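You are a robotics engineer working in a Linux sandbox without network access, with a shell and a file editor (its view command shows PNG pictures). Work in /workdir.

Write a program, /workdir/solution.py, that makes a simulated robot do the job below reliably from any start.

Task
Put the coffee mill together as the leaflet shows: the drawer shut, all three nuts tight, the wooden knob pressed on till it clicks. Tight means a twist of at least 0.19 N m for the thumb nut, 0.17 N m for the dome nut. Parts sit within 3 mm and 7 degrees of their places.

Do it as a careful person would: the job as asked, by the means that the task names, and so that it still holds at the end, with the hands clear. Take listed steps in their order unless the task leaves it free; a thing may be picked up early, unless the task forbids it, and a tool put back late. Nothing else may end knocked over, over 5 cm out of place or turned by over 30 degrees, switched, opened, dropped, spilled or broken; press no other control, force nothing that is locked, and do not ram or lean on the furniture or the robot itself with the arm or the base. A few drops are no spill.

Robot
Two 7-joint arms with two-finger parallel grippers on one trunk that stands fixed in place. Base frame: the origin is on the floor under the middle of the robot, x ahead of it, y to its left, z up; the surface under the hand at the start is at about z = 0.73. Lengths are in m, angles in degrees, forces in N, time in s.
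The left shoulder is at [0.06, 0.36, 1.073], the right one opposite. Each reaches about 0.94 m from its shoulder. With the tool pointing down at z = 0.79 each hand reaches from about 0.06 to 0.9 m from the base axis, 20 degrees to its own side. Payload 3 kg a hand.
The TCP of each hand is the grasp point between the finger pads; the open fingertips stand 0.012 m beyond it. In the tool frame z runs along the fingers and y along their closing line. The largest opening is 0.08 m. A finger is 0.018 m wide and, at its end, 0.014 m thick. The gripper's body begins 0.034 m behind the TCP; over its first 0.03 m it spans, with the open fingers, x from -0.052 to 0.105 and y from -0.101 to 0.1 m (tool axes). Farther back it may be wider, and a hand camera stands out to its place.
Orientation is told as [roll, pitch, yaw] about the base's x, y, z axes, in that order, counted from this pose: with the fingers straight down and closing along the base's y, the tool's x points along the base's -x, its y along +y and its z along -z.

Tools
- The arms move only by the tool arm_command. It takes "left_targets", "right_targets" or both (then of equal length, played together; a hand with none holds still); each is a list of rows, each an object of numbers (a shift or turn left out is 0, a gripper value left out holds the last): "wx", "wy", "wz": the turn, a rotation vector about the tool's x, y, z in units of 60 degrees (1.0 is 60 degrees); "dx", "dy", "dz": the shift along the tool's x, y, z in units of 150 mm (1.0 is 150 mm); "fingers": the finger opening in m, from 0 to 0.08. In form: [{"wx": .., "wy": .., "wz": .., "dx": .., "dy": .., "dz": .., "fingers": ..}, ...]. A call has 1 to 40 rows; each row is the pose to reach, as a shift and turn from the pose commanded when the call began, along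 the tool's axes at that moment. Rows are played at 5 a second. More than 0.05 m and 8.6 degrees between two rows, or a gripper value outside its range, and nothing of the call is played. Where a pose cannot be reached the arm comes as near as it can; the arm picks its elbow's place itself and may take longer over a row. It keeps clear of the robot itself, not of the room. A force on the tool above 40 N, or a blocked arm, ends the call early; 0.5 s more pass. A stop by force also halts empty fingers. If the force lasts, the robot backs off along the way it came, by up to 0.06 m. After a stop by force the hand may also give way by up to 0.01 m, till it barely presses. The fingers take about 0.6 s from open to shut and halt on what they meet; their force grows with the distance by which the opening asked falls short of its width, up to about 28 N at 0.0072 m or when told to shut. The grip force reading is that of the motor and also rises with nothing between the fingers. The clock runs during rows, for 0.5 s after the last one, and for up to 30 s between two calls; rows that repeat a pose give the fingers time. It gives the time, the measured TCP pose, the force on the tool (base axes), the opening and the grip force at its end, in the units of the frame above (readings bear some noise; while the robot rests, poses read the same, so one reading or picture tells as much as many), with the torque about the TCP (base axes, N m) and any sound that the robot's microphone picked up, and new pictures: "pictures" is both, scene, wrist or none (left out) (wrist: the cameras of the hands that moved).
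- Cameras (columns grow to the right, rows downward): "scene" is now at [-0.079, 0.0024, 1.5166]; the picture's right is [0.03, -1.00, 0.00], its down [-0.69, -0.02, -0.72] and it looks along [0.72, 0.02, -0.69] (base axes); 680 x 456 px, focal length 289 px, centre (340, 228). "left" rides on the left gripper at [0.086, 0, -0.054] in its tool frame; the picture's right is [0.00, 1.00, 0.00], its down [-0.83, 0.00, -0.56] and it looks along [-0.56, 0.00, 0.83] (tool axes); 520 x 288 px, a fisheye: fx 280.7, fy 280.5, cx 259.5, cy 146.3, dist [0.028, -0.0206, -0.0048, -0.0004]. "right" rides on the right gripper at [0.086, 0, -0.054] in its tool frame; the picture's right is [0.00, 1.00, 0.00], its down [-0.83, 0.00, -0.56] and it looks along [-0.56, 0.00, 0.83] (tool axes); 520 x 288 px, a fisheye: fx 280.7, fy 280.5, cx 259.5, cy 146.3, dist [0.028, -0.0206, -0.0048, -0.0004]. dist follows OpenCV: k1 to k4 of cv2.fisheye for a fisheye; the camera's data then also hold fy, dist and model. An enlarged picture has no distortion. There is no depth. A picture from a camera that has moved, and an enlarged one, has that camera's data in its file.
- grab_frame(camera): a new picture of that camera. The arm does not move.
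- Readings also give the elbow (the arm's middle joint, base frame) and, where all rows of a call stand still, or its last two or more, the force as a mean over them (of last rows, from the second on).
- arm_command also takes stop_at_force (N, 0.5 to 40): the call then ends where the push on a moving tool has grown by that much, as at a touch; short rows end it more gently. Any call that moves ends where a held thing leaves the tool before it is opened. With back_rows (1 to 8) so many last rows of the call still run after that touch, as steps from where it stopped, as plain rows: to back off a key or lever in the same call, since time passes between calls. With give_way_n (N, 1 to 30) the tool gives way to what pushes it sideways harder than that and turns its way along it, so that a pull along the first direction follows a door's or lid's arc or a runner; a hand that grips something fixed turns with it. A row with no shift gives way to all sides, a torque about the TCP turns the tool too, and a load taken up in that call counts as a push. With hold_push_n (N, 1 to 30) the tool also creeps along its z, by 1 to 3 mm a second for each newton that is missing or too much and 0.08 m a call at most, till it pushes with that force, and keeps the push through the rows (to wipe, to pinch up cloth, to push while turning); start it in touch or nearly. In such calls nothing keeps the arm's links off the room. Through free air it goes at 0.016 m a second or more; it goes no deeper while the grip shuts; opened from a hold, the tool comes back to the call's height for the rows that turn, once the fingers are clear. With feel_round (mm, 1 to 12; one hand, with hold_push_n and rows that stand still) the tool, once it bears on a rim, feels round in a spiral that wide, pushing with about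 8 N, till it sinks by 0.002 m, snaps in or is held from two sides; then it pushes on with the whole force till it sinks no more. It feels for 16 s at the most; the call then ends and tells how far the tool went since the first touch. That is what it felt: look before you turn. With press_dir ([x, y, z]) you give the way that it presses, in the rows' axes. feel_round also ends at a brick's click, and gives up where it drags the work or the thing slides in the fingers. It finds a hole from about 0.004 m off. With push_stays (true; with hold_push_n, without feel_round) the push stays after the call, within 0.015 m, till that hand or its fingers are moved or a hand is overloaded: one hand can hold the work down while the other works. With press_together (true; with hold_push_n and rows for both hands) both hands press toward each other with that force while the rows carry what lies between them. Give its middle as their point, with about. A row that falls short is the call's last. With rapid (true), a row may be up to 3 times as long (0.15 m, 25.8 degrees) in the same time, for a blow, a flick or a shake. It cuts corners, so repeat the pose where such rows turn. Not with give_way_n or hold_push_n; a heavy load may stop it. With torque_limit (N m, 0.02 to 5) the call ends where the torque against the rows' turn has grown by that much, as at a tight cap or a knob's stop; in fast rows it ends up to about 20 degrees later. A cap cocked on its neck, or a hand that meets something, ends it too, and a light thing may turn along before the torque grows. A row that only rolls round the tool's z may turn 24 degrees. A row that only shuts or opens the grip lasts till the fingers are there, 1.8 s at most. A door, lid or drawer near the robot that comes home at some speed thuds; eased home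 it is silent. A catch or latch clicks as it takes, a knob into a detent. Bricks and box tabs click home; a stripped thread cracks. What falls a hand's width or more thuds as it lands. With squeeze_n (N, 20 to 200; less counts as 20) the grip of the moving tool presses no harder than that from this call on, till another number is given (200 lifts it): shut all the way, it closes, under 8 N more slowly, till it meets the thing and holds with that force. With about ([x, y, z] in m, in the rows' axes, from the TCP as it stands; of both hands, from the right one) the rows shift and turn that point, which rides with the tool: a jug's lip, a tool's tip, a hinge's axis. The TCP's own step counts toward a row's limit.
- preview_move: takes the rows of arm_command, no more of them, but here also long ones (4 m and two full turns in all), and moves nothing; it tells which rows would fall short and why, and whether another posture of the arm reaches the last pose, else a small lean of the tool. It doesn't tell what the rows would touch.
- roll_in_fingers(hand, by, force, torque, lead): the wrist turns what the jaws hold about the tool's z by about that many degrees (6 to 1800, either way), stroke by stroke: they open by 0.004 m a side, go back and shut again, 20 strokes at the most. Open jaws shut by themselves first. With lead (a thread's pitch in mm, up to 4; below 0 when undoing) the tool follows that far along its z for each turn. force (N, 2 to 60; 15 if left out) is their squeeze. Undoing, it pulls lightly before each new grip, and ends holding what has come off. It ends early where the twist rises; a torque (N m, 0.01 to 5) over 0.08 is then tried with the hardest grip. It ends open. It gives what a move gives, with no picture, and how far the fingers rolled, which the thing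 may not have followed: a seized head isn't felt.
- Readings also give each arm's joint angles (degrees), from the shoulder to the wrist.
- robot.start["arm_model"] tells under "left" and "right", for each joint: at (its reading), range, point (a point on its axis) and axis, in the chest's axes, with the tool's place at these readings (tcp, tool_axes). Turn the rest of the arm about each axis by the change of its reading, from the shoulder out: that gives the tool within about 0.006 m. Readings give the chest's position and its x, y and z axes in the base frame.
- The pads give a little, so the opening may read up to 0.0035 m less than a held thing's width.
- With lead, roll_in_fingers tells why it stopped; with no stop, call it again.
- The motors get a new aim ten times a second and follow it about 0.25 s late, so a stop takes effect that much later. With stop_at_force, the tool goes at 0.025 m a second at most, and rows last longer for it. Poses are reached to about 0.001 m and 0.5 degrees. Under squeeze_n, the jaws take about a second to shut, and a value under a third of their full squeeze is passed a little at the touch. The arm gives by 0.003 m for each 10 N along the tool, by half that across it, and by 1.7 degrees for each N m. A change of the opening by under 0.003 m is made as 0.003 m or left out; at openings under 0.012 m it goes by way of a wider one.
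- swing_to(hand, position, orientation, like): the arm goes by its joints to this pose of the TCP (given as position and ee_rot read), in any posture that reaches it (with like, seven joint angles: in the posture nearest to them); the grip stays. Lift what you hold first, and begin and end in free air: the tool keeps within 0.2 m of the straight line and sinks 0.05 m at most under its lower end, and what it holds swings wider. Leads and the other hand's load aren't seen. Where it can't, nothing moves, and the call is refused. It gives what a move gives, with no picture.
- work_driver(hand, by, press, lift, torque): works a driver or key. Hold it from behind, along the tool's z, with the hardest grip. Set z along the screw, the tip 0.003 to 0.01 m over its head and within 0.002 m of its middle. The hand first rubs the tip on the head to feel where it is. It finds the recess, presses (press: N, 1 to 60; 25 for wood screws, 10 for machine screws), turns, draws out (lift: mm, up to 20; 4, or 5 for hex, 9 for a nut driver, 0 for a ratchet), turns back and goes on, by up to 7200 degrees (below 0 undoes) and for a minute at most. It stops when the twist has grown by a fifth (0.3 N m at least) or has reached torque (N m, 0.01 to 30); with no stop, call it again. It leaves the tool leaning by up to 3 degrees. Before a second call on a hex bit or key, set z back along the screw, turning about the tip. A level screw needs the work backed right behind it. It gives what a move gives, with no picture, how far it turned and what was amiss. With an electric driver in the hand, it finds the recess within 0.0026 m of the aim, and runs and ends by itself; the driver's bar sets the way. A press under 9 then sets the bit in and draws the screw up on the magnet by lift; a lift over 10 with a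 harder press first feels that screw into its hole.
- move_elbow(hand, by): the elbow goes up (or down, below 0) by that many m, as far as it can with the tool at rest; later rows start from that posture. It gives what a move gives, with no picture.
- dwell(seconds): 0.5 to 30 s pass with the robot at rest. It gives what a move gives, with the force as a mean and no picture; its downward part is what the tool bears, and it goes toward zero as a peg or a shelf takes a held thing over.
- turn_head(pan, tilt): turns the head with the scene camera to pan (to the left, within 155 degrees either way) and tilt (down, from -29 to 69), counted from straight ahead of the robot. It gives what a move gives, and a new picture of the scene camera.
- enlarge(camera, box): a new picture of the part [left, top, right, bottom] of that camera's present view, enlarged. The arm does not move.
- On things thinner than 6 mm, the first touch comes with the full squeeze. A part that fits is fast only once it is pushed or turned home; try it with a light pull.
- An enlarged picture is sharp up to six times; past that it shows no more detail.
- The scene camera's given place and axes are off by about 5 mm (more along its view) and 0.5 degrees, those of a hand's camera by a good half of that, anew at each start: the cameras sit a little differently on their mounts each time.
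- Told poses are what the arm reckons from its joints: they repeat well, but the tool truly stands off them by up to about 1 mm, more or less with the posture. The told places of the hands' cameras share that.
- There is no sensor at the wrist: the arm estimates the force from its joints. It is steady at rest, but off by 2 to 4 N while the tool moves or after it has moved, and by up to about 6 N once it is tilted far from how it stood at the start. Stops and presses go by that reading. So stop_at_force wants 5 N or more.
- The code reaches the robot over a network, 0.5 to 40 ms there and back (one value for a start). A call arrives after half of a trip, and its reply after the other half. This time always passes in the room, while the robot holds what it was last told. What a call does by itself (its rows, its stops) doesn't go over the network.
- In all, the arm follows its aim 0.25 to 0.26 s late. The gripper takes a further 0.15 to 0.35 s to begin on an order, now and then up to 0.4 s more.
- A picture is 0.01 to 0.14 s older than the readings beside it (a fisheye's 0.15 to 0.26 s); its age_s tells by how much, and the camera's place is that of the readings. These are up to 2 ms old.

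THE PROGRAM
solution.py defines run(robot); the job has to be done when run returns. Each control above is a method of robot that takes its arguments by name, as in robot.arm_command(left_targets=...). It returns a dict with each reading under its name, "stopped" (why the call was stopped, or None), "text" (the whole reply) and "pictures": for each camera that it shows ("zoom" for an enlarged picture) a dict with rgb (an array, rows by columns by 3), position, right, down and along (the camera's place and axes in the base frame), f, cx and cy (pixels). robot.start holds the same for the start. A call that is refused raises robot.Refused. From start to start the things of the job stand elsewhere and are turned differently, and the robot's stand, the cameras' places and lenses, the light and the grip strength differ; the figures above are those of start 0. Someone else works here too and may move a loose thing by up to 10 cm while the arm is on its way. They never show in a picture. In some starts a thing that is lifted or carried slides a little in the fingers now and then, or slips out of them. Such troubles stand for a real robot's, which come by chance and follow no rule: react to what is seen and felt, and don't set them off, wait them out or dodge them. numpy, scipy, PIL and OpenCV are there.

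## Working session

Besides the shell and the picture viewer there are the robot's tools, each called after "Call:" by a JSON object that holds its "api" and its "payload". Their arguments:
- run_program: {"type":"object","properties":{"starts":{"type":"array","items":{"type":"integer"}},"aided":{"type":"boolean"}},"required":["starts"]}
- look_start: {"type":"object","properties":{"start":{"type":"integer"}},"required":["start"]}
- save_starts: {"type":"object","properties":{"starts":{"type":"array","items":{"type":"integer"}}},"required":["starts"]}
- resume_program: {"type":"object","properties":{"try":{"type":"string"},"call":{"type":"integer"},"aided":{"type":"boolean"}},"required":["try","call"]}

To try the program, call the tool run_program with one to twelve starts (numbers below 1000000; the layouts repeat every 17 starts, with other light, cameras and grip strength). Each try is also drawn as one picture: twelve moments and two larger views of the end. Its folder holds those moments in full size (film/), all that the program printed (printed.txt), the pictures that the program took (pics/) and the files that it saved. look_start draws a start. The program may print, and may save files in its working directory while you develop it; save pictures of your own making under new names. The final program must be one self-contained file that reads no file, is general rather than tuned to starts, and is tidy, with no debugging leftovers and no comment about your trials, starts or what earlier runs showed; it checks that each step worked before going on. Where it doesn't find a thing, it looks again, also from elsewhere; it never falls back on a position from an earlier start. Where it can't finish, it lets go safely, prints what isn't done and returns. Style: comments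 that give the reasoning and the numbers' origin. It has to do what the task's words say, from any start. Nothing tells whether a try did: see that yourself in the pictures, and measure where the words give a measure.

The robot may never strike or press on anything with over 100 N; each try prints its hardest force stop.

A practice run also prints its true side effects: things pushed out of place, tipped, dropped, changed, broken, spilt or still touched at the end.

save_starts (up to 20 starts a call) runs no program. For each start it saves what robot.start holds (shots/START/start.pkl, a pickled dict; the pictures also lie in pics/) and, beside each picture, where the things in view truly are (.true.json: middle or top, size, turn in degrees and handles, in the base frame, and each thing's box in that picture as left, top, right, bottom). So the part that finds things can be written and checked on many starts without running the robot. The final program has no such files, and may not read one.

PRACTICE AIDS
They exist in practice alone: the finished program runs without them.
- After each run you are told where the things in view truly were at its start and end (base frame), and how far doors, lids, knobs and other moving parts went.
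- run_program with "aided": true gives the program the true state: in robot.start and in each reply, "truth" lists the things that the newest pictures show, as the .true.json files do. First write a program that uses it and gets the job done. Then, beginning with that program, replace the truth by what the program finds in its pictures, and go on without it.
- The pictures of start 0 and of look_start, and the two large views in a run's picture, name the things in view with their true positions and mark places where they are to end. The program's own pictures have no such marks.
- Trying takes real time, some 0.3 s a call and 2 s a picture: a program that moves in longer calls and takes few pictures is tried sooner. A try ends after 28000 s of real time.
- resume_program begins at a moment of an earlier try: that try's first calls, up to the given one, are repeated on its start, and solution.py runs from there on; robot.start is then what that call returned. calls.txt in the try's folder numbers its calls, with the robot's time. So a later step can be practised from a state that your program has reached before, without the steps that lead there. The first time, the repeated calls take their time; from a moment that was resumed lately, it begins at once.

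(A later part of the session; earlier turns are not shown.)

```bash
cd /workdir; ls; wc -l src/*.py dev/*.py; ls runs | tail -12
```

```text
__pycache__
dev
pics
runs
shots
solution.py
src
start0
     6 src/00_head.py
   246 src/10_geom.py
    75 src/20_parts.py
   115 src/30_view.py
    61 src/40_fit.py
   129 src/45_find.py
   217 src/50_hand.py
   255 src/60_bench.py
   212 src/70_handling.py
   358 src/80_steps.py
    18 dev/c1.py
    16 dev/c2.py
     6 dev/common.py
   161 dev/dbg.py
    69 dev/dims.py
    15 dev/e1.py
    24 dev/e2.py
    23 dev/e3.py
    50 dev/e4.py
    17 dev/e5.py
    56 dev/joint.py
    83 dev/lib0.py
     6 dev/m1.py
    17 dev/m10.py
    16 dev/m2.py
    12 dev/m3.py
    25 dev/m4.py
    20 dev/m5.py
    16 dev/m6.py
    16 dev/m7.py
    28 dev/m8.py
    26 dev/m9.py
    11 dev/off.py
    51 dev/p1.py
    28 dev/s1.py
    21 dev/s2.py
    14 dev/s3.py
     9 dev/s4.py
    15 dev/s5.py
    15 dev/sheet.py
    12 dev/t1.py
    32 dev/x1.py
    30 dev/x10.py
    27 dev/x11.py
    24 dev/x12.py
    50 dev/x13.py
    15 dev/x14.py
     2 dev/x15.py
     2 dev/x16.py
    17 dev/x2.py
    65 dev/x3.py
    34 dev/x4.py
    41 dev/x5.py
    37 dev/x6.py
    58 dev/x7.py
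    22 dev/x8.py
     3 dev/x9.py
  3029 total
026_start16
026_start9
027_start0
027_start1
027_start12
027_start15
028_start0
029_start0
030_start0
030_start1
030_start12
030_start15
```

```bash
cd /workdir; cat src/00_head.py src/10_geom.py src/20_parts.py
```

```text
import cv2
import numpy as np
from scipy.spatial.transform import Rotation

MM = 0.001
UP = np.array([0.0, 0.0, 1.0])


# ------------------------------------------------------------------ geometry

def turn(vector):
    """Rotation matrix of a rotation vector in degrees."""
    return Rotation.from_rotvec(np.asarray(vector, float), degrees=True).as_matrix()


def yawed(angle):
    return turn(UP * angle)


def turn_vector(matrix):
    return Rotation.from_matrix(matrix).as_rotvec(degrees=True)


def wrap(angle, period=360.0):
    return (angle + period / 2) % period - period / 2


def unit(vector):
    return vector / np.maximum(np.linalg.norm(vector, axis=-1, keepdims=True), 1e-12)


def heading(vector):
    return np.degrees(np.arctan2(vector[1], vector[0]))


def flat(vector):
    """Length of a vector as seen from above."""
    return float(np.hypot(vector[0], vector[1]))


def grid(*axes):
    """Every combination of the values along the axes, a row each."""
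    return np.stack(np.meshgrid(*axes, indexing="ij"), axis=-1).reshape(-1, len(axes))


class Pose:
    """A frame: its origin p and its axes R (columns), in the frame it is given in."""

    def __init__(self, p=(0, 0, 0), R=None):
        self.p = np.array(p, float)
        self.R = np.eye(3) if R is None else np.array(R, float)

    def __matmul__(self, other):
        return Pose(self.at(other.p), self.R @ other.R)

    def at(self, points):
        return np.asarray(points, float) @ self.R.T + self.p

    def local(self, points):
        return (np.asarray(points, float) - self.p) @ self.R

    def inverse(self):
        return Pose(-self.R.T @ self.p, self.R.T)

    def shifted(self, shift):
        return Pose(self.p + shift, self.R)

    def raised(self, height):
        return self.shifted(UP * height)

    def nudged(self, change):
        """Shifted by change[:3] and turned about its origin by change[3:] degrees."""
        return Pose(self.p + change[:3], turn(change[3:]) @ self.R)

    def swung(self, vector, pivot):
        """Turned about the point pivot."""
        R = turn(vector)
        return Pose(pivot + R @ (self.p - pivot), R @ self.R)

    @property
    def yaw(self):
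        return heading(self.R[:, 0])

    @property
    def tilt(self):
        return float(np.degrees(np.arccos(np.clip(self.R[2, 2], -1, 1))))


def upright(p, yaw=0.0):
    return Pose(p, yawed(yaw))


# -------------------------------------------------------------- solid models
# A part is a list of simple bodies, added or cut away in turn, in mm. They give
# the edges that a camera should see and tell which of them are hidden.

SKIN = 0.2  # mm; a ray that only grazes a body is not hidden by it


def block_distance(aside, above):
    """From points to a block, given how far they lie beyond its sides and its ends; below 0 inside it."""
    return np.hypot(np.maximum(aside, 0), np.maximum(above, 0)) + np.minimum(np.maximum(aside, above), 0)


class Round:
    """A turned body: rows of (z, radius), from the bottom up.

    rims: the rows that show as sharp circles (all if None).
    """

    def __init__(self, rows, at=(0, 0), rims=None, cut=False, frame=None, outline=True):
        self.z, self.r = np.array(rows, float).T
        self.rims = range(len(rows)) if rims is None else rims
        self.cut, self.outline = cut, outline and not cut
        self.frame = frame or Pose([at[0], at[1], 0])

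    def inside(self, points):
        x, y, z = self.frame.local(points).T
        skin = -SKIN if self.cut else SKIN
        within = (z > self.z[0] + skin) & (z < self.z[-1] - skin)
        return within & (np.hypot(x, y) < np.interp(z, self.z, self.r) - skin)

    def distance(self, points):
        """Pins count as 24 mm thick, so that they cannot pass between the points that stand for a hand."""
        x, y, z = self.frame.local(points).T[..., None]
        radii = np.maximum(np.maximum(self.r[:-1], self.r[1:]), 12)
        return block_distance(np.hypot(x, y) - radii, np.maximum(self.z[:-1] - z, z - self.z[1:])).min(axis=1)

    def edges(self, eye, spacing):
        eye = self.frame.local(eye)
        points, tangents = [np.zeros((0, 3))], [np.zeros((0, 3))]
        # Outward normals (radial, upward) of the foot, the flanks and the top.
        faces = np.vstack([(0, -1), np.c_[np.diff(self.z), -np.diff(self.r)], (0, 1)])
        for k in range(len(self.z)) if self.outline else self.rims:
            count = 2 * int(max(4, np.pi * round(self.r[k]) / spacing))
            a = np.arange(count) * 2 * np.pi / count
            if k not in self.rims:  # a soft bend shows only where one of its faces is turned away
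                sight = np.c_[eye[0] * np.cos(a) + eye[1] * np.sin(a) - self.r[k], 0 * a + eye[2] - self.z[k]]
                a = a[(sight @ faces[k]) * (sight @ faces[k + 1]) < 0]
            points.append(np.c_[self.r[k] * np.cos(a), self.r[k] * np.sin(a), 0 * a + self.z[k]])
            tangents.append(np.c_[-np.sin(a), np.cos(a), 0 * a])
        for k in range(len(self.z) - 1 if self.outline else 0):
            dz, dr = self.z[k + 1] - self.z[k], self.r[k + 1] - self.r[k]
            if dz < 0.05:
                continue
            count = int(max(1, round(np.hypot(dz, dr)) / spacing))
            s = (np.arange(count) + 0.5) / count
            z, r = self.z[k] + s * dz, self.r[k] + s * dr
            # The outline is where the surface normal is square to the line of sight.
            cosine = (r + dr / dz * (eye[2] - z)) / max(flat(eye), 1e-6)
            z, r, off = (v[abs(cosine) < 1] for v in (z, r, np.arccos(np.clip(cosine, -1, 1))))
            for a in np.radians(heading(eye)) + off, np.radians(heading(eye)) - off:
                points.append(np.c_[r * np.cos(a), r * np.sin(a), z])
                normal = np.c_[np.cos(a), np.sin(a), np.full(len(a), -dr / dz)]
                tangents.append(unit(np.cross(normal, eye - points[-1])))
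        return self.frame.at(np.vstack(points)), np.vstack(tangents) @ self.frame.R.T


class Prism:
    """A convex polygon (anticlockwise) drawn up from z0 to z1.

    show: its sharp edges - b(ottom), t(op), u(pright); sides: which sides have them.
    """

    def __init__(self, corners, z0, z1, show="btu", sides=None, cut=False):
        self.corners = np.array(corners, float)
        self.steps = np.roll(self.corners, -1, axis=0) - self.corners
        self.z0, self.z1, self.show, self.cut = z0, z1, show, cut
        self.sides = range(len(corners)) if sides is None else sides

    def inside(self, points):
        return np.maximum(*self.beyond(points)) < (SKIN if self.cut else -SKIN)

    def distance(self, points):
        return block_distance(*self.beyond(points))

    def beyond(self, points):
        outward = unit(np.c_[self.steps[:, 1], -self.steps[:, 0]])
        aside = outward @ points[:, :2].T - np.sum(self.corners * outward, axis=1, keepdims=True)
        return aside.max(axis=0), np.maximum(self.z0 - points[:, 2], points[:, 2] - self.z1)

    def edges(self, eye, spacing):
        lines = []
        for k in self.sides:
            corner, step = self.corners[k], self.steps[k]
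            lines += [((*corner, z), (*step, 0)) for key, z in (("b", self.z0), ("t", self.z1)) if key in self.show]
            lines += [((*corner, self.z0), (0, 0, self.z1 - self.z0))] * ("u" in self.show)
        points, tangents = [np.zeros((0, 3))], [np.zeros((0, 3))]
        for start, step in np.array(lines, float):
            count = int(max(2, round(np.linalg.norm(step)) / spacing))
            points.append(start + np.outer((np.arange(count) + 0.5) / count, step))
            tangents.append(np.tile(unit(step), (count, 1)))
        return np.vstack(points), np.vstack(tangents)


def box(x0, x1, y0, y1, z0, z1, **options):
    return Prism([(x0, y0), (x1, y0), (x1, y1), (x0, y1)], z0, z1, **options)


def slab(half, z0, z1, **options):
    return box(-half, half, -half, half, z0, z1, **options)


def bore(radius, z0, z1, **options):
    return Round([(z0, radius), (z1, radius)], cut=True, **options)


class Shape:
    """spacing: mm between the edge points that stand for it."""

    def __init__(self, spacing, *bodies):
        self.spacing, self.bodies = spacing, bodies
        corners = np.vstack([self.edges(eye)[0] for eye in np.eye(3)[:2]])
        self.low, self.high = corners.min(axis=0), corners.max(axis=0)
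        self.middle = (self.low + self.high) / 2
        self.radius = float(np.linalg.norm(corners - self.middle, axis=1).max())
        self.girth = float(np.linalg.norm(corners[:, :2], axis=1).max())  # about its z axis
        self.round = bool(self.girth < 1.1 * min(*self.high[:2], *-self.low[:2]))
        self.hull = corners[::max(1, len(corners) // 150)]

    def distance(self, points):
        """From the nearest of the points to the shape, its hollows filled; below 0 inside it."""
        rough = np.linalg.norm(points - np.clip(points, self.low, self.high), axis=1)
        if rough.min() > 40 * MM:
            return float(rough.min())
        near = points[rough <= 50 * MM] / MM
        return min(50, *(float(body.distance(near).min()) for body in self.bodies if not body.cut)) * MM

    def edges(self, eye, thin=1.0):
        found = [body.edges(eye / MM, self.spacing * thin) for body in self.bodies]
        return np.vstack([f[0] for f in found]) * MM, np.vstack([f[1] for f in found])

    def inside(self, points):
        solid = np.zeros(len(points), bool)
        for body in self.bodies:
            solid = solid & ~body.inside(points / MM) if body.cut else solid | body.inside(points / MM)
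        return solid

    def hides(self, points, eye):
        """Which of the points the shape hides from the eye (all in its own frame)."""
        rays = eye - points
        # The stretch of each ray that lies in the box round the shape, probed at 60 places.
        with np.errstate(divide="ignore", invalid="ignore"):
            ends = (np.array([self.low - MM, self.high + MM])[:, None] - points) / rays
        first = np.maximum(ends.min(axis=0).max(axis=1), 0.6 * MM / np.linalg.norm(rays, axis=1))
        last = np.minimum(ends.max(axis=0).min(axis=1), 1)
        hidden = first < last
        if hidden.any():
            along = np.linspace(first[hidden], last[hidden], 60).T
            probes = points[hidden, None] + along[..., None] * rays[hidden, None]
            hidden[hidden] = self.inside(probes.reshape(-1, 3)).reshape(along.shape).any(axis=1)
        return hidden


# ------------------------------------------------------------------ the parts
# Sizes in mm, measured in enlarged pictures. Each frame has its origin in the middle
# of the part's foot, z up, as the part stands on the table and later in the mill.

STUDS = {"near": (-50.0, 50.0), "far": (50.0, -50.0)}  # the case's x runs from front to back
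STUD = [(85, 3), (100, 3), (101, 2)]
CRANK_THROW = 92.4
EAR = 70.7  # half the studs' diagonal

CASE = Shape(
    3.0,
    slab(73.5, 0.6, 7, show="b"),
    slab(64.8, 10, 76.5, show="u"),
    slab(69, 76.5, 84.7, show="bt"),
    box(-64.8, 57, -55, 55, 10, 54, cut=True, show="tu", sides=[0, 3]),
    bore(21.9, 76.5, 85.1, rims=[1]),
    *(Round(STUD, at, rims=[2]) for at in STUDS.values()))

# The drawer's origin is behind its front panel, x pointing into the case.
DRAWER = Shape(
    2.5,
    box(0, 114.1, -54.35, 54.35, 0, 38, sides=[0, 1, 2]),
    box(-7.9, 0, -58.8, 58.8, 0, 45.5),
    box(0, 109.1, -49.35, 49.35, 4, 38, cut=True, show="t", sides=[0, 1, 2]),
    Round([(0, 4.7), (9, 4.7), (9, 8.6), (16.6, 8.6)], rims=[], frame=Pose([-7.9, 0, 23.4], turn([0, -90, 0]))))

RING_BURR = Shape(1.5, Round([(0, 21), (16, 21), (16, 26.85), (24, 26.85)], rims=[0, 3]), bore(17.8, 0, 24, rims=[1]))

CONE_BURR = Shape(
    1.0,
    Round([(0, 15.2), (4, 15.2), (25.5, 8), (25.5, 5), (95, 5), (96, 4.1)], rims=[0, 2]),
    slab(3.1, 96, 103.3, show="tu"),
    Round([(103.3, 2.5), (113, 2.5), (114, 1.5)], rims=[2]))

# The hopper's x runs along the bridge, its y along the ears.
HOPPER = Shape(
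    1.5,
    Round([(0, 34), (9, 34), (9, 24.7), (20, 32.6), (24, 33.8), (42, 39.1)], rims=[0, 1, 5]),
    Round([(12, 20), (42, 36.45)], cut=True, rims=[1]),
    box(-10.9, 10.9, -EAR, EAR, 0, 4.9, show="bt", sides=[1, 3]),
    *(Round([(0, 10.9), (4.9, 10.9)], (0, y), rims=[]) for y in (-EAR, EAR)),
    *(bore(3.5, 0, 4.9, at=(0, y), rims=[1]) for y in (-EAR, EAR)),
    Prism([(-38.4, -6), (-3, -15.2), (3, -15.2), (38.4, -6), (38.4, 6), (3, 15.2), (-3, 15.2), (-38.4, 6)],
          42, 47, show="t"),
    bore(8.05, 42, 47, rims=[1]))

THUMB_NUT = Shape(0.8, Round([(0, 6.6), (12.4, 6.6), (12.4, 12.1), (21.7, 12.1)], rims=[0, 2, 3]))
BUSH = Shape(0.8, Round([(0, 7.25), (5, 7.25), (5, 11), (13, 11)], rims=[0, 2, 3]), bore(5.27, 0, 13, rims=[1]))
SETTING_RING = Shape(1.0, Round([(0, 17.1), (8, 17.1)]), bore(5.27, 0, 8, rims=[1]))
COLLAR = Shape(0.7, Round([(0, 9), (10, 9)]), bore(5.27, 0, 10, rims=[1]))

# The crank's origin is under its square hole, the pin toward -y.
CRANK = Shape(
    1.2,
    Round([(0, 10.4), (8.3, 10.4)], rims=[]),
    Prism([(-9.3, -5.5), (-5.7, -97), (-2.9, -100.7), (2.9, -100.7), (5.7, -97), (9.3, -5.5)],
          0, 8.3, show="bt", sides=range(5)),
    slab(3.43, 0, 8.3, cut=True, show="t"),
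    Round([(8.3, 3.9), (25, 3.9), (26.3, 2.8)], (0, -CRANK_THROW), rims=[2]))

DOME_NUT = Shape(0.8, Round([(0, 8), (7.8, 8), (7.8, 12.3), (17.6, 12.3), (21.5, 7.1), (23, 2)], rims=[0, 2, 3]))
KNOB = Shape(1.0, Round([(0.3, 8.75), (8, 8.75), (12, 9.5), (17, 11.4), (22, 13.3), (27, 14.2), (32, 13.8),
                         (36, 12.3), (39, 9), (40, 4)], rims=[0]))

TURNED = (RING_BURR, THUMB_NUT, BUSH, SETTING_RING, COLLAR, DOME_NUT, KNOB)  # the same from all sides


def gripper_shape(gap):
    """Palm and fingers in the hand's frame, a little oversize: they only serve to mask what they hide."""
    half = gap / 2 / MM - 0.5
    fingers = [box(-11, 11, *sorted((side * half, side * (half + thick))), low, high)
               for side in (1, -1) for thick, low, high in ((16, -13, 8), (28, 8, 34))]
    return Shape(8.0, box(-20, 20, -101, 101, 33, 60), *fingers)
```

```bash
cd /workdir; cat src/30_view.py src/40_fit.py src/45_find.py
```

```text
# ------------------------------------------------------------------ pictures

def told_camera(picture):
    u, _, v = np.linalg.svd(np.column_stack([picture[key] for key in ("right", "down", "along")]))
    return Pose(picture["position"], u @ v)


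class View:
    """An enlarged (so undistorted) picture with its camera's pose.

    screens: (shape, pose) of things that may stand in front of what is sought.
    """

    def __init__(self, picture, camera, screens=()):
        self.rgb, self.camera = picture["rgb"], camera
        self.f, self.centre = picture["f"], np.array([picture["cx"], picture["cy"]])
        self.screens = list(screens)
        # Logarithms make edges as strong in shade as in light. Steel mirrors the table
        # and differs from it more in hue than in brightness, so hue counts double.
        r, g, b = cv2.split(np.log(self.rgb.astype(np.float32) + 12))
        self.tones = cv2.merge([(r + g + b) / 3, 2 * (r - g), 1.2 * (b - g)])
        self.maps = {}
        # Grain differs from camera to camera; this much blur brings its slopes down to 0.012.
        slopes = np.diff(cv2.GaussianBlur(self.tones, (0, 0), 1)[::4, ::2], axis=1)
        self.least_blur = float(np.clip(np.median(np.linalg.norm(slopes, axis=2)) / 0.012, 1, 3))

    def project(self, points):
        seen = self.camera.local(points)
        return self.centre + self.f * seen[..., :2] / seen[..., 2:] - 0.5

    def ground(self, pixels, z):
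        """Where the rays through these pixels meet the level z."""
        rays = (np.asarray(pixels, float) + 0.5 - self.centre) / self.f
        rays = np.concatenate([rays, np.ones_like(rays[..., :1])], axis=-1) @ self.camera.R.T
        return self.camera.p + rays * ((z - self.camera.p[2]) / rays[..., 2:])

    def scale(self, point):
        """Pixels to the metre at a point."""
        return self.f / self.camera.local(point)[2]

    def holds(self, pixels, border=3):
        return np.all((pixels > border) & (pixels < np.array(self.rgb.shape[1::-1]) - 1 - border), axis=-1)

    def sample(self, pixels, blur):
        """The blurred tones at a table of pixels."""
        left, top = np.maximum(pixels.min(axis=(0, 1)) - 3 * blur, 0).astype(int)
        right, bottom = (pixels.max(axis=(0, 1)) + 3 * blur + 2).astype(int)
        smooth = cv2.GaussianBlur(self.tones[top:bottom, left:right], (0, 0), blur)
        return cv2.remap(smooth, (pixels - (left, top)).astype(np.float32), None, cv2.INTER_LINEAR,
                         borderMode=cv2.BORDER_REPLICATE)

    def outline(self, shape, pose, thin=1.0):
        """The shape's edges that show here: points in its frame, their pixels and normals."""
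        eye = pose.local(self.camera.p)
        points, tangents = shape.edges(eye, thin)
        shown = self.holds(self.project(pose.at(points)))
        shown[shown] = ~shape.hides(points[shown], eye)
        for other, place in self.screens:
            if other is not shape:
                shown[shown] = ~other.hides(place.local(pose.at(points[shown])), place.local(self.camera.p))
        points, tangents = points[shown], tangents[shown]
        pixels = self.project(pose.at(points))
        way = unit(self.project(pose.at(points + 0.1 * MM * tangents)) - pixels)
        return points, pixels, np.c_[-way[:, 1], way[:, 0]]

    def find_edges(self, pixels, normals, reach, blur):
        """The likeliest edge along each normal: its offset in pixels and its strength."""
        blur = max(blur, self.least_blur)
        steps = np.arange(-np.ceil(reach) - 2, np.ceil(reach) + 3)
        lines = pixels[:, None] + steps[:, None] * normals[:, None]
        aside = 1.5 * blur * np.c_[normals[:, 1], -normals[:, 0]][:, None]
        profile = sum(np.split(self.sample(np.vstack([lines - aside, lines, lines + aside]), blur), 3)) / 3
        slope = np.linalg.norm(profile[:, 2:] - profile[:, :-2], axis=2) * blur
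        left, mid, right = slope[:, :-2], slope[:, 1:-1], slope[:, 2:]
        steps = steps[2:-2]
        merit = np.sqrt(mid) * (mid >= left) * (mid > right) * np.exp(-(steps / reach) ** 2)
        rows, best = np.arange(len(pixels)), merit.argmax(axis=1)
        left, mid, right = left[rows, best], mid[rows, best], right[rows, best]
        between = 0.5 * (right - left) / np.maximum(2 * mid - left - right, 1e-6)
        return steps[best] + np.clip(between, -0.5, 0.5), mid * (merit[rows, best] > 0)

    def edge_maps(self, slack):
        """For 8 directions of its normal: how surely (0 to 255) an edge runs within `slack` pixels."""
        slack = int(max(1, round(slack)))
        if slack not in self.maps:
            blur = self.least_blur + slack / 4
            smooth = cv2.GaussianBlur(self.tones, (0, 0), blur)
            dx, dy = (cv2.Sobel(smooth, cv2.CV_32F, k, 1 - k, scale=blur / 4) for k in (1, 0))
            slopes = [np.linalg.norm(dx * float(np.cos(a)) + dy * float(np.sin(a)), axis=2)
                      for a in np.arange(8) * np.pi / 8]
            disc = cv2.getStructuringElement(cv2.MORPH_ELLIPSE, (2 * slack + 1,) * 2)
            # An edge is steep across and level along; 0.08 is that of steel on the table.
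            maps = [np.clip((slopes[k] - 1.5 * slopes[k - 4]) / 0.08, 0, 1) for k in range(8)]
            self.maps = {slack: np.stack([cv2.dilate(np.uint8(255 * np.sqrt(m)), disc) for m in maps])}
        return self.maps[slack]

    def match(self, shape, pose, shifts, slack):
        """How well the shape's outline lies on edges (0 to 1), for each of these shifts of it."""
        points, _, normals = self.outline(shape, pose, thin=max(1.0, shape.radius / MM / shape.spacing / 12))
        if len(points) < 12:
            return np.zeros(len(shifts))
        maps = self.edge_maps(slack * self.scale(pose.at(shape.middle)))
        ways = np.round(np.arctan2(normals[:, 1], normals[:, 0]) * 8 / np.pi).astype(int) % 8
        pixels = np.round(self.project(pose.at(points) + shifts[:, None])).astype(int)
        seen = self.holds(pixels, 0)
        pixels[~seen] = 0
        return (maps[ways, pixels[..., 1], pixels[..., 0]] * seen).mean(axis=1) / 255

    def settle(self, shape, pose, within):
        """The pose, shifted level by up to so many mm, at which the shape lies best on edges."""
        steps = np.arange(-within, within + 0.1) * MM
        shifts = grid(steps, steps, [0])
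        return pose.shifted(shifts[self.match(shape, pose, shifts, 0.7 * MM).argmax()])


# ------------------------------------------------------------- fitting models

class Fit:
    """pose: where the shape is; support: in each view, the share of its edges found there."""

    def __init__(self, pose, support, mount):
        self.pose, self.support, self.mount = pose, support, mount
        # A true fit finds 0.7 to 0.95 of the edges, less in glare or grain; a false one 0.15 to 0.3.
        self.sure = min(support) > 0.4 and np.mean(support) > 0.5


def fit_shape(views, shape, pose, spread, reach, mount_spread=(0,) * 6):
    """Moves a shape till its edges lie on those of the pictures.

    spread: how far the pose may be off (x, y, z in mm, three turns in degrees; 0 holds it).
    reach: mm within which edges are first sought; it narrows to 0.4 mm.
    mount_spread: the same for the camera on its mount, which is then fitted too.
    """
    spread = np.r_[spread, mount_spread].astype(float)
    cameras = [view.camera for view in views]
    moved, mount, support = np.zeros(12), Pose(), [0.0] * len(views)
    rounds = int(np.ceil(np.log(max(reach, 0.4) / 0.4) / np.log(1.5)))
    for reach in [reach, *np.geomspace(reach, 0.4, rounds + 1)]:
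        slopes, gaps, weights, owners = [], [], [], []
        for k, view in enumerate(views):
            view.camera = cameras[k] @ mount
            points, pixels, normals = view.outline(shape, pose)
            if len(points) < 8:
                continue
            points = pose.at(points)
            seen = view.camera.local(points)
            scale = view.f / seen[:, 2] * MM
            fine = scale.mean()
            offset, strength = view.find_edges(pixels, normals, max(reach * fine, 2.5), reach * fine / 6)
            # How far each edge point goes along its normal for each mm or degree of change.
            pull = np.c_[normals, -np.sum(normals * seen[:, :2], axis=1) / seen[:, 2]]
            push = pull @ view.camera.R.T
            slopes.append(np.c_[push, np.radians(np.cross((points - pose.p) / MM, push)),
                                -pull, -np.radians(np.cross(seen / MM, pull))])
            gaps.append(offset / scale)
            # Grain makes edges up to 0.015 strong. A picture counts as 30 points good to a pixel.
            weights.append(np.clip((strength - 0.015) / 0.08, 0, 1) * min(1, 30 / len(points)) * min(fine, 16) ** 2)
            owners.append(np.c_[np.full(len(points), k), strength, np.maximum(0.3, 1.5 / scale)])
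        if not slopes:
            break
        slopes, gaps, weights = np.vstack(slopes) * spread, np.concatenate(gaps), np.concatenate(weights)
        step = np.zeros(12)
        for _ in range(8):
            trust = weights / (1 + ((slopes @ step - gaps) / max(0.12, reach / 4)) ** 2)
            step = np.linalg.solve(slopes.T @ (slopes * trust[:, None]) + np.eye(12), slopes.T @ (trust * gaps) - moved)
        moved += step
        change = step * spread * np.tile([MM, MM, MM, 1, 1, 1], 2)
        pose, mount = pose.nudged(change[:6]), mount @ Pose().nudged(change[6:])
        owner, strength, near = np.vstack(owners).T
        found = (abs(slopes @ step - gaps) < near) & (strength > 0.025)
        support = [float(found[owner == k].mean()) if (owner == k).any() else 0.0 for k in range(len(views))]
    for view, camera in zip(views, cameras):
        view.camera = camera
    return Fit(pose, support, mount)


# ------------------------------------------------------------- finding things

TABLE = 0.73
# Hues (red and blue against green, as in View.tones), counted from the table's.
HUES = np.array([(0, 0), (0.13, 0.15), (0.75, -0.2), (0.3, -0.5)])
PLAIN, STEEL, WOOD, BRASS, GLARE, TAKEN = range(6)  # copper counts as wood


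def in_sight(view, points, things):
    """Which of the points are neither in nor behind one of the things."""
    free = np.ones(len(points), bool)
    for shape, pose in things:
        free[free] = ~shape.hides(pose.local(points[free]), pose.local(view.camera.p))
    return free


class Plan(View):
    """Views from one place, joined into one that looks straight down on the table from corner low to high."""

    def __init__(self, tiles, low, high, step=0.5 * MM):
        self.low, self.high, self.source, self.gripper = low, high, tiles[0].camera, tiles[0].screens
        low, high = low - (0.02, 0.1), high + (0.05, 0.1)  # tall things lean out of the area
        eye = self.source.p
        camera, f = Pose(eye, [[0, -1, 0], [-1, 0, 0], [0, 0, -1]]), (eye[2] - TABLE) / step
        size, centre = np.round((high - low)[::-1] / step).astype(int).tolist(), (high - eye[:2])[::-1] / step

        def lens(f, centre):
            return np.array([[f, 0, centre[0] - 0.5], [0, f, centre[1] - 0.5], [0, 0, 1]])

        total = weight = 0
        for tile in tiles:
            warp = lens(f, centre) @ camera.R.T @ tile.camera.R @ np.linalg.inv(lens(tile.f, tile.centre))
            inward = [np.minimum(np.arange(n), np.arange(n)[::-1]) for n in tile.rgb.shape[:2]]
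            share = cv2.warpPerspective(np.minimum.outer(*inward).astype(np.float32) ** 2, warp, size)[..., None]
            total, weight = total + share * cv2.warpPerspective(tile.rgb, warp, size), weight + share
        rgb, seen = total / np.maximum(weight, 1), weight[..., 0] > 1
        rgb[~seen] = np.median(rgb[seen], axis=0)
        super().__init__({"rgb": rgb.astype(np.uint8), "f": f, "cx": centre[0], "cy": centre[1]}, camera, self.gripper)
        self.least_blur = max(tile.least_blur for tile in tiles)
        # The table fills most of the view. Lamps of different colour tint it, so its hue is taken patch by patch.
        tones = cv2.GaussianBlur(self.tones, (0, 0), 2)
        hues = tones[..., 1:] - np.median(tones[seen][::50, 1:], axis=0)
        bare = (np.linalg.norm(hues[::10, ::10], axis=2, keepdims=True) < 0.15).astype(np.float32)
        sums = cv2.GaussianBlur(np.dstack([hues[::10, ::10] * bare, bare]), (0, 0), 6)
        hues -= cv2.resize(sums[..., :2] / (sums[..., 2:] + 0.01), size)
        self.hues = np.uint8(np.argmin([np.linalg.norm(hues - hue, axis=2) for hue in np.float32(HUES)], axis=0))
        self.hues[tones[..., 0] > np.log(215)] = GLARE
        self.materials = self.hues

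    def remount(self, mount):
        """Takes a correction of the camera's place on the hand into account."""
        self.camera = self.source @ mount @ self.source.inverse() @ self.camera
        self.source = self.source @ mount

    def screen(self, things):
        """Marks what is explained by things already known."""
        self.screens, self.materials = self.gripper + things, self.hues.copy()
        for shape, pose in things:
            outline = cv2.convexHull(self.project(pose.at(shape.hull)).round().astype(np.int32))
            cv2.fillConvexPoly(self.materials, outline, TAKEN)
            cv2.polylines(self.materials, [outline], True, TAKEN, 12)

    def pick(self, image, pixels):
        columns, rows = np.clip(pixels.round().astype(int), 0, np.array(image.shape[::-1]) - 1).T
        return image[rows, columns]

    def shows(self, shape, pose):
        """Whether most of a shape would be in view at this pose."""
        middle = pose.at(shape.middle)[:2]
        return ((self.low < middle) & (middle < self.high)).all() and \
            in_sight(self, pose.at(shape.hull[::4]), self.screens).mean() > 0.55

    def hue_merit(self, part, pose):
        """From 0 to 1: whether the part's hue lies within its outline, and the table's round it."""
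        corners = self.project(pose.at(part.shape.hull))
        margin = 8 * MM * self.scale(pose.p)
        pixels = grid(*np.linspace(corners.min(axis=0) - margin, corners.max(axis=0) + margin, 24).T)
        seen = self.pick(self.materials, pixels)
        pixels, seen = pixels[seen < GLARE], seen[seen < GLARE]
        around = in_sight(self, self.ground(pixels, TABLE - MM), [(part.shape, pose)])
        if around.all() or not around.any():
            return 0.0
        alike, bare = np.mean(seen[~around] == part.material), np.mean(seen[around] == PLAIN)
        return min(1, 0.2 + alike / part.cover) * min(1, 0.1 + 1.2 * bare)

    def rate(self, part, pose, reach):
        """Fits a part near a pose on the table: (merit from 0 to 1, pose)."""
        spin = 0 if part.shape in TURNED else 3
        # The camera's height is some mm off, which shows as a height of the thing.
        fit = fit_shape([self], part.shape, pose, (reach, reach, 3, 0, 0, spin), reach)
        fit = fit_shape([self], part.shape, fit.pose, (2, 2, 6, 0, 0, spin), 1)
        pose = upright(self.ground(self.project(fit.pose.p), TABLE), fit.pose.yaw)
        return fit.support[0] * self.hue_merit(part, pose) * self.shows(part.shape, pose), pose

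    def peaks(self, part, slack):
        """Poses on the table at which a part's outline lies on edges, as (score, pose)."""
        shape, found = part.shape, []
        places = grid(*(np.arange(a, b, 1.4 * slack) for a, b in zip(self.low, self.high)), [TABLE + shape.middle[2]])
        # Only where enough of its hue lies round its top.
        window = int(min((shape.high - shape.low)[:2]) * self.scale(places[0]))
        alike = (self.materials == part.material) | (self.materials == GLARE)
        density = cv2.blur(alike.astype(np.float32), (window, window))
        top = shape.high[2] - shape.middle[2] if shape.round else 0
        places = places[self.pick(density, self.project(places + UP * top)) > 0.45 * part.cover]
        # The case is much the same from all sides; its front is the one that faces the robot.
        yaws = [0] if shape.round else np.arange(-45, 45, 5) if shape is CASE else np.arange(0, 360, 5)
        screens, self.screens = self.screens, []
        while len(places):  # a shape shows about the same edges over 0.15 m
            near = (abs(places - places[0]) < [0.15, 0.12, 1]).all(axis=1)
            middle = places[near].mean(axis=0)
            shifts, places = places[near] - middle, places[~near]
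            for yaw in yaws:
                pose = upright(middle, yaw) @ Pose(-shape.middle)
                scores = self.match(shape, pose, shifts, slack)
                for _ in range(3 if shape.round else 1):
                    best = shifts[scores.argmax()]
                    found.append((scores.max(), pose.shifted(best)))
                    scores = scores * (np.linalg.norm(shifts - best, axis=1) > 0.6 * shape.girth)
        self.screens = screens
        return sorted(found, key=lambda row: -row[0])

    def seek(self, part):
        """The likeliest poses of a part that stands on the table, as (merit, pose)."""
        slack = 1.2 * MM if part.shape.round else part.shape.radius / 20
        starts = [(score * self.hue_merit(part, pose), pose) for score, pose in self.peaks(part, slack)[:12]]
        starts = sorted((row for row in starts if row[0] > 0.3), key=lambda row: -row[0])
        return [self.rate(part, pose, 1.5 * slack / MM) for _, pose in starts[:4]]
```

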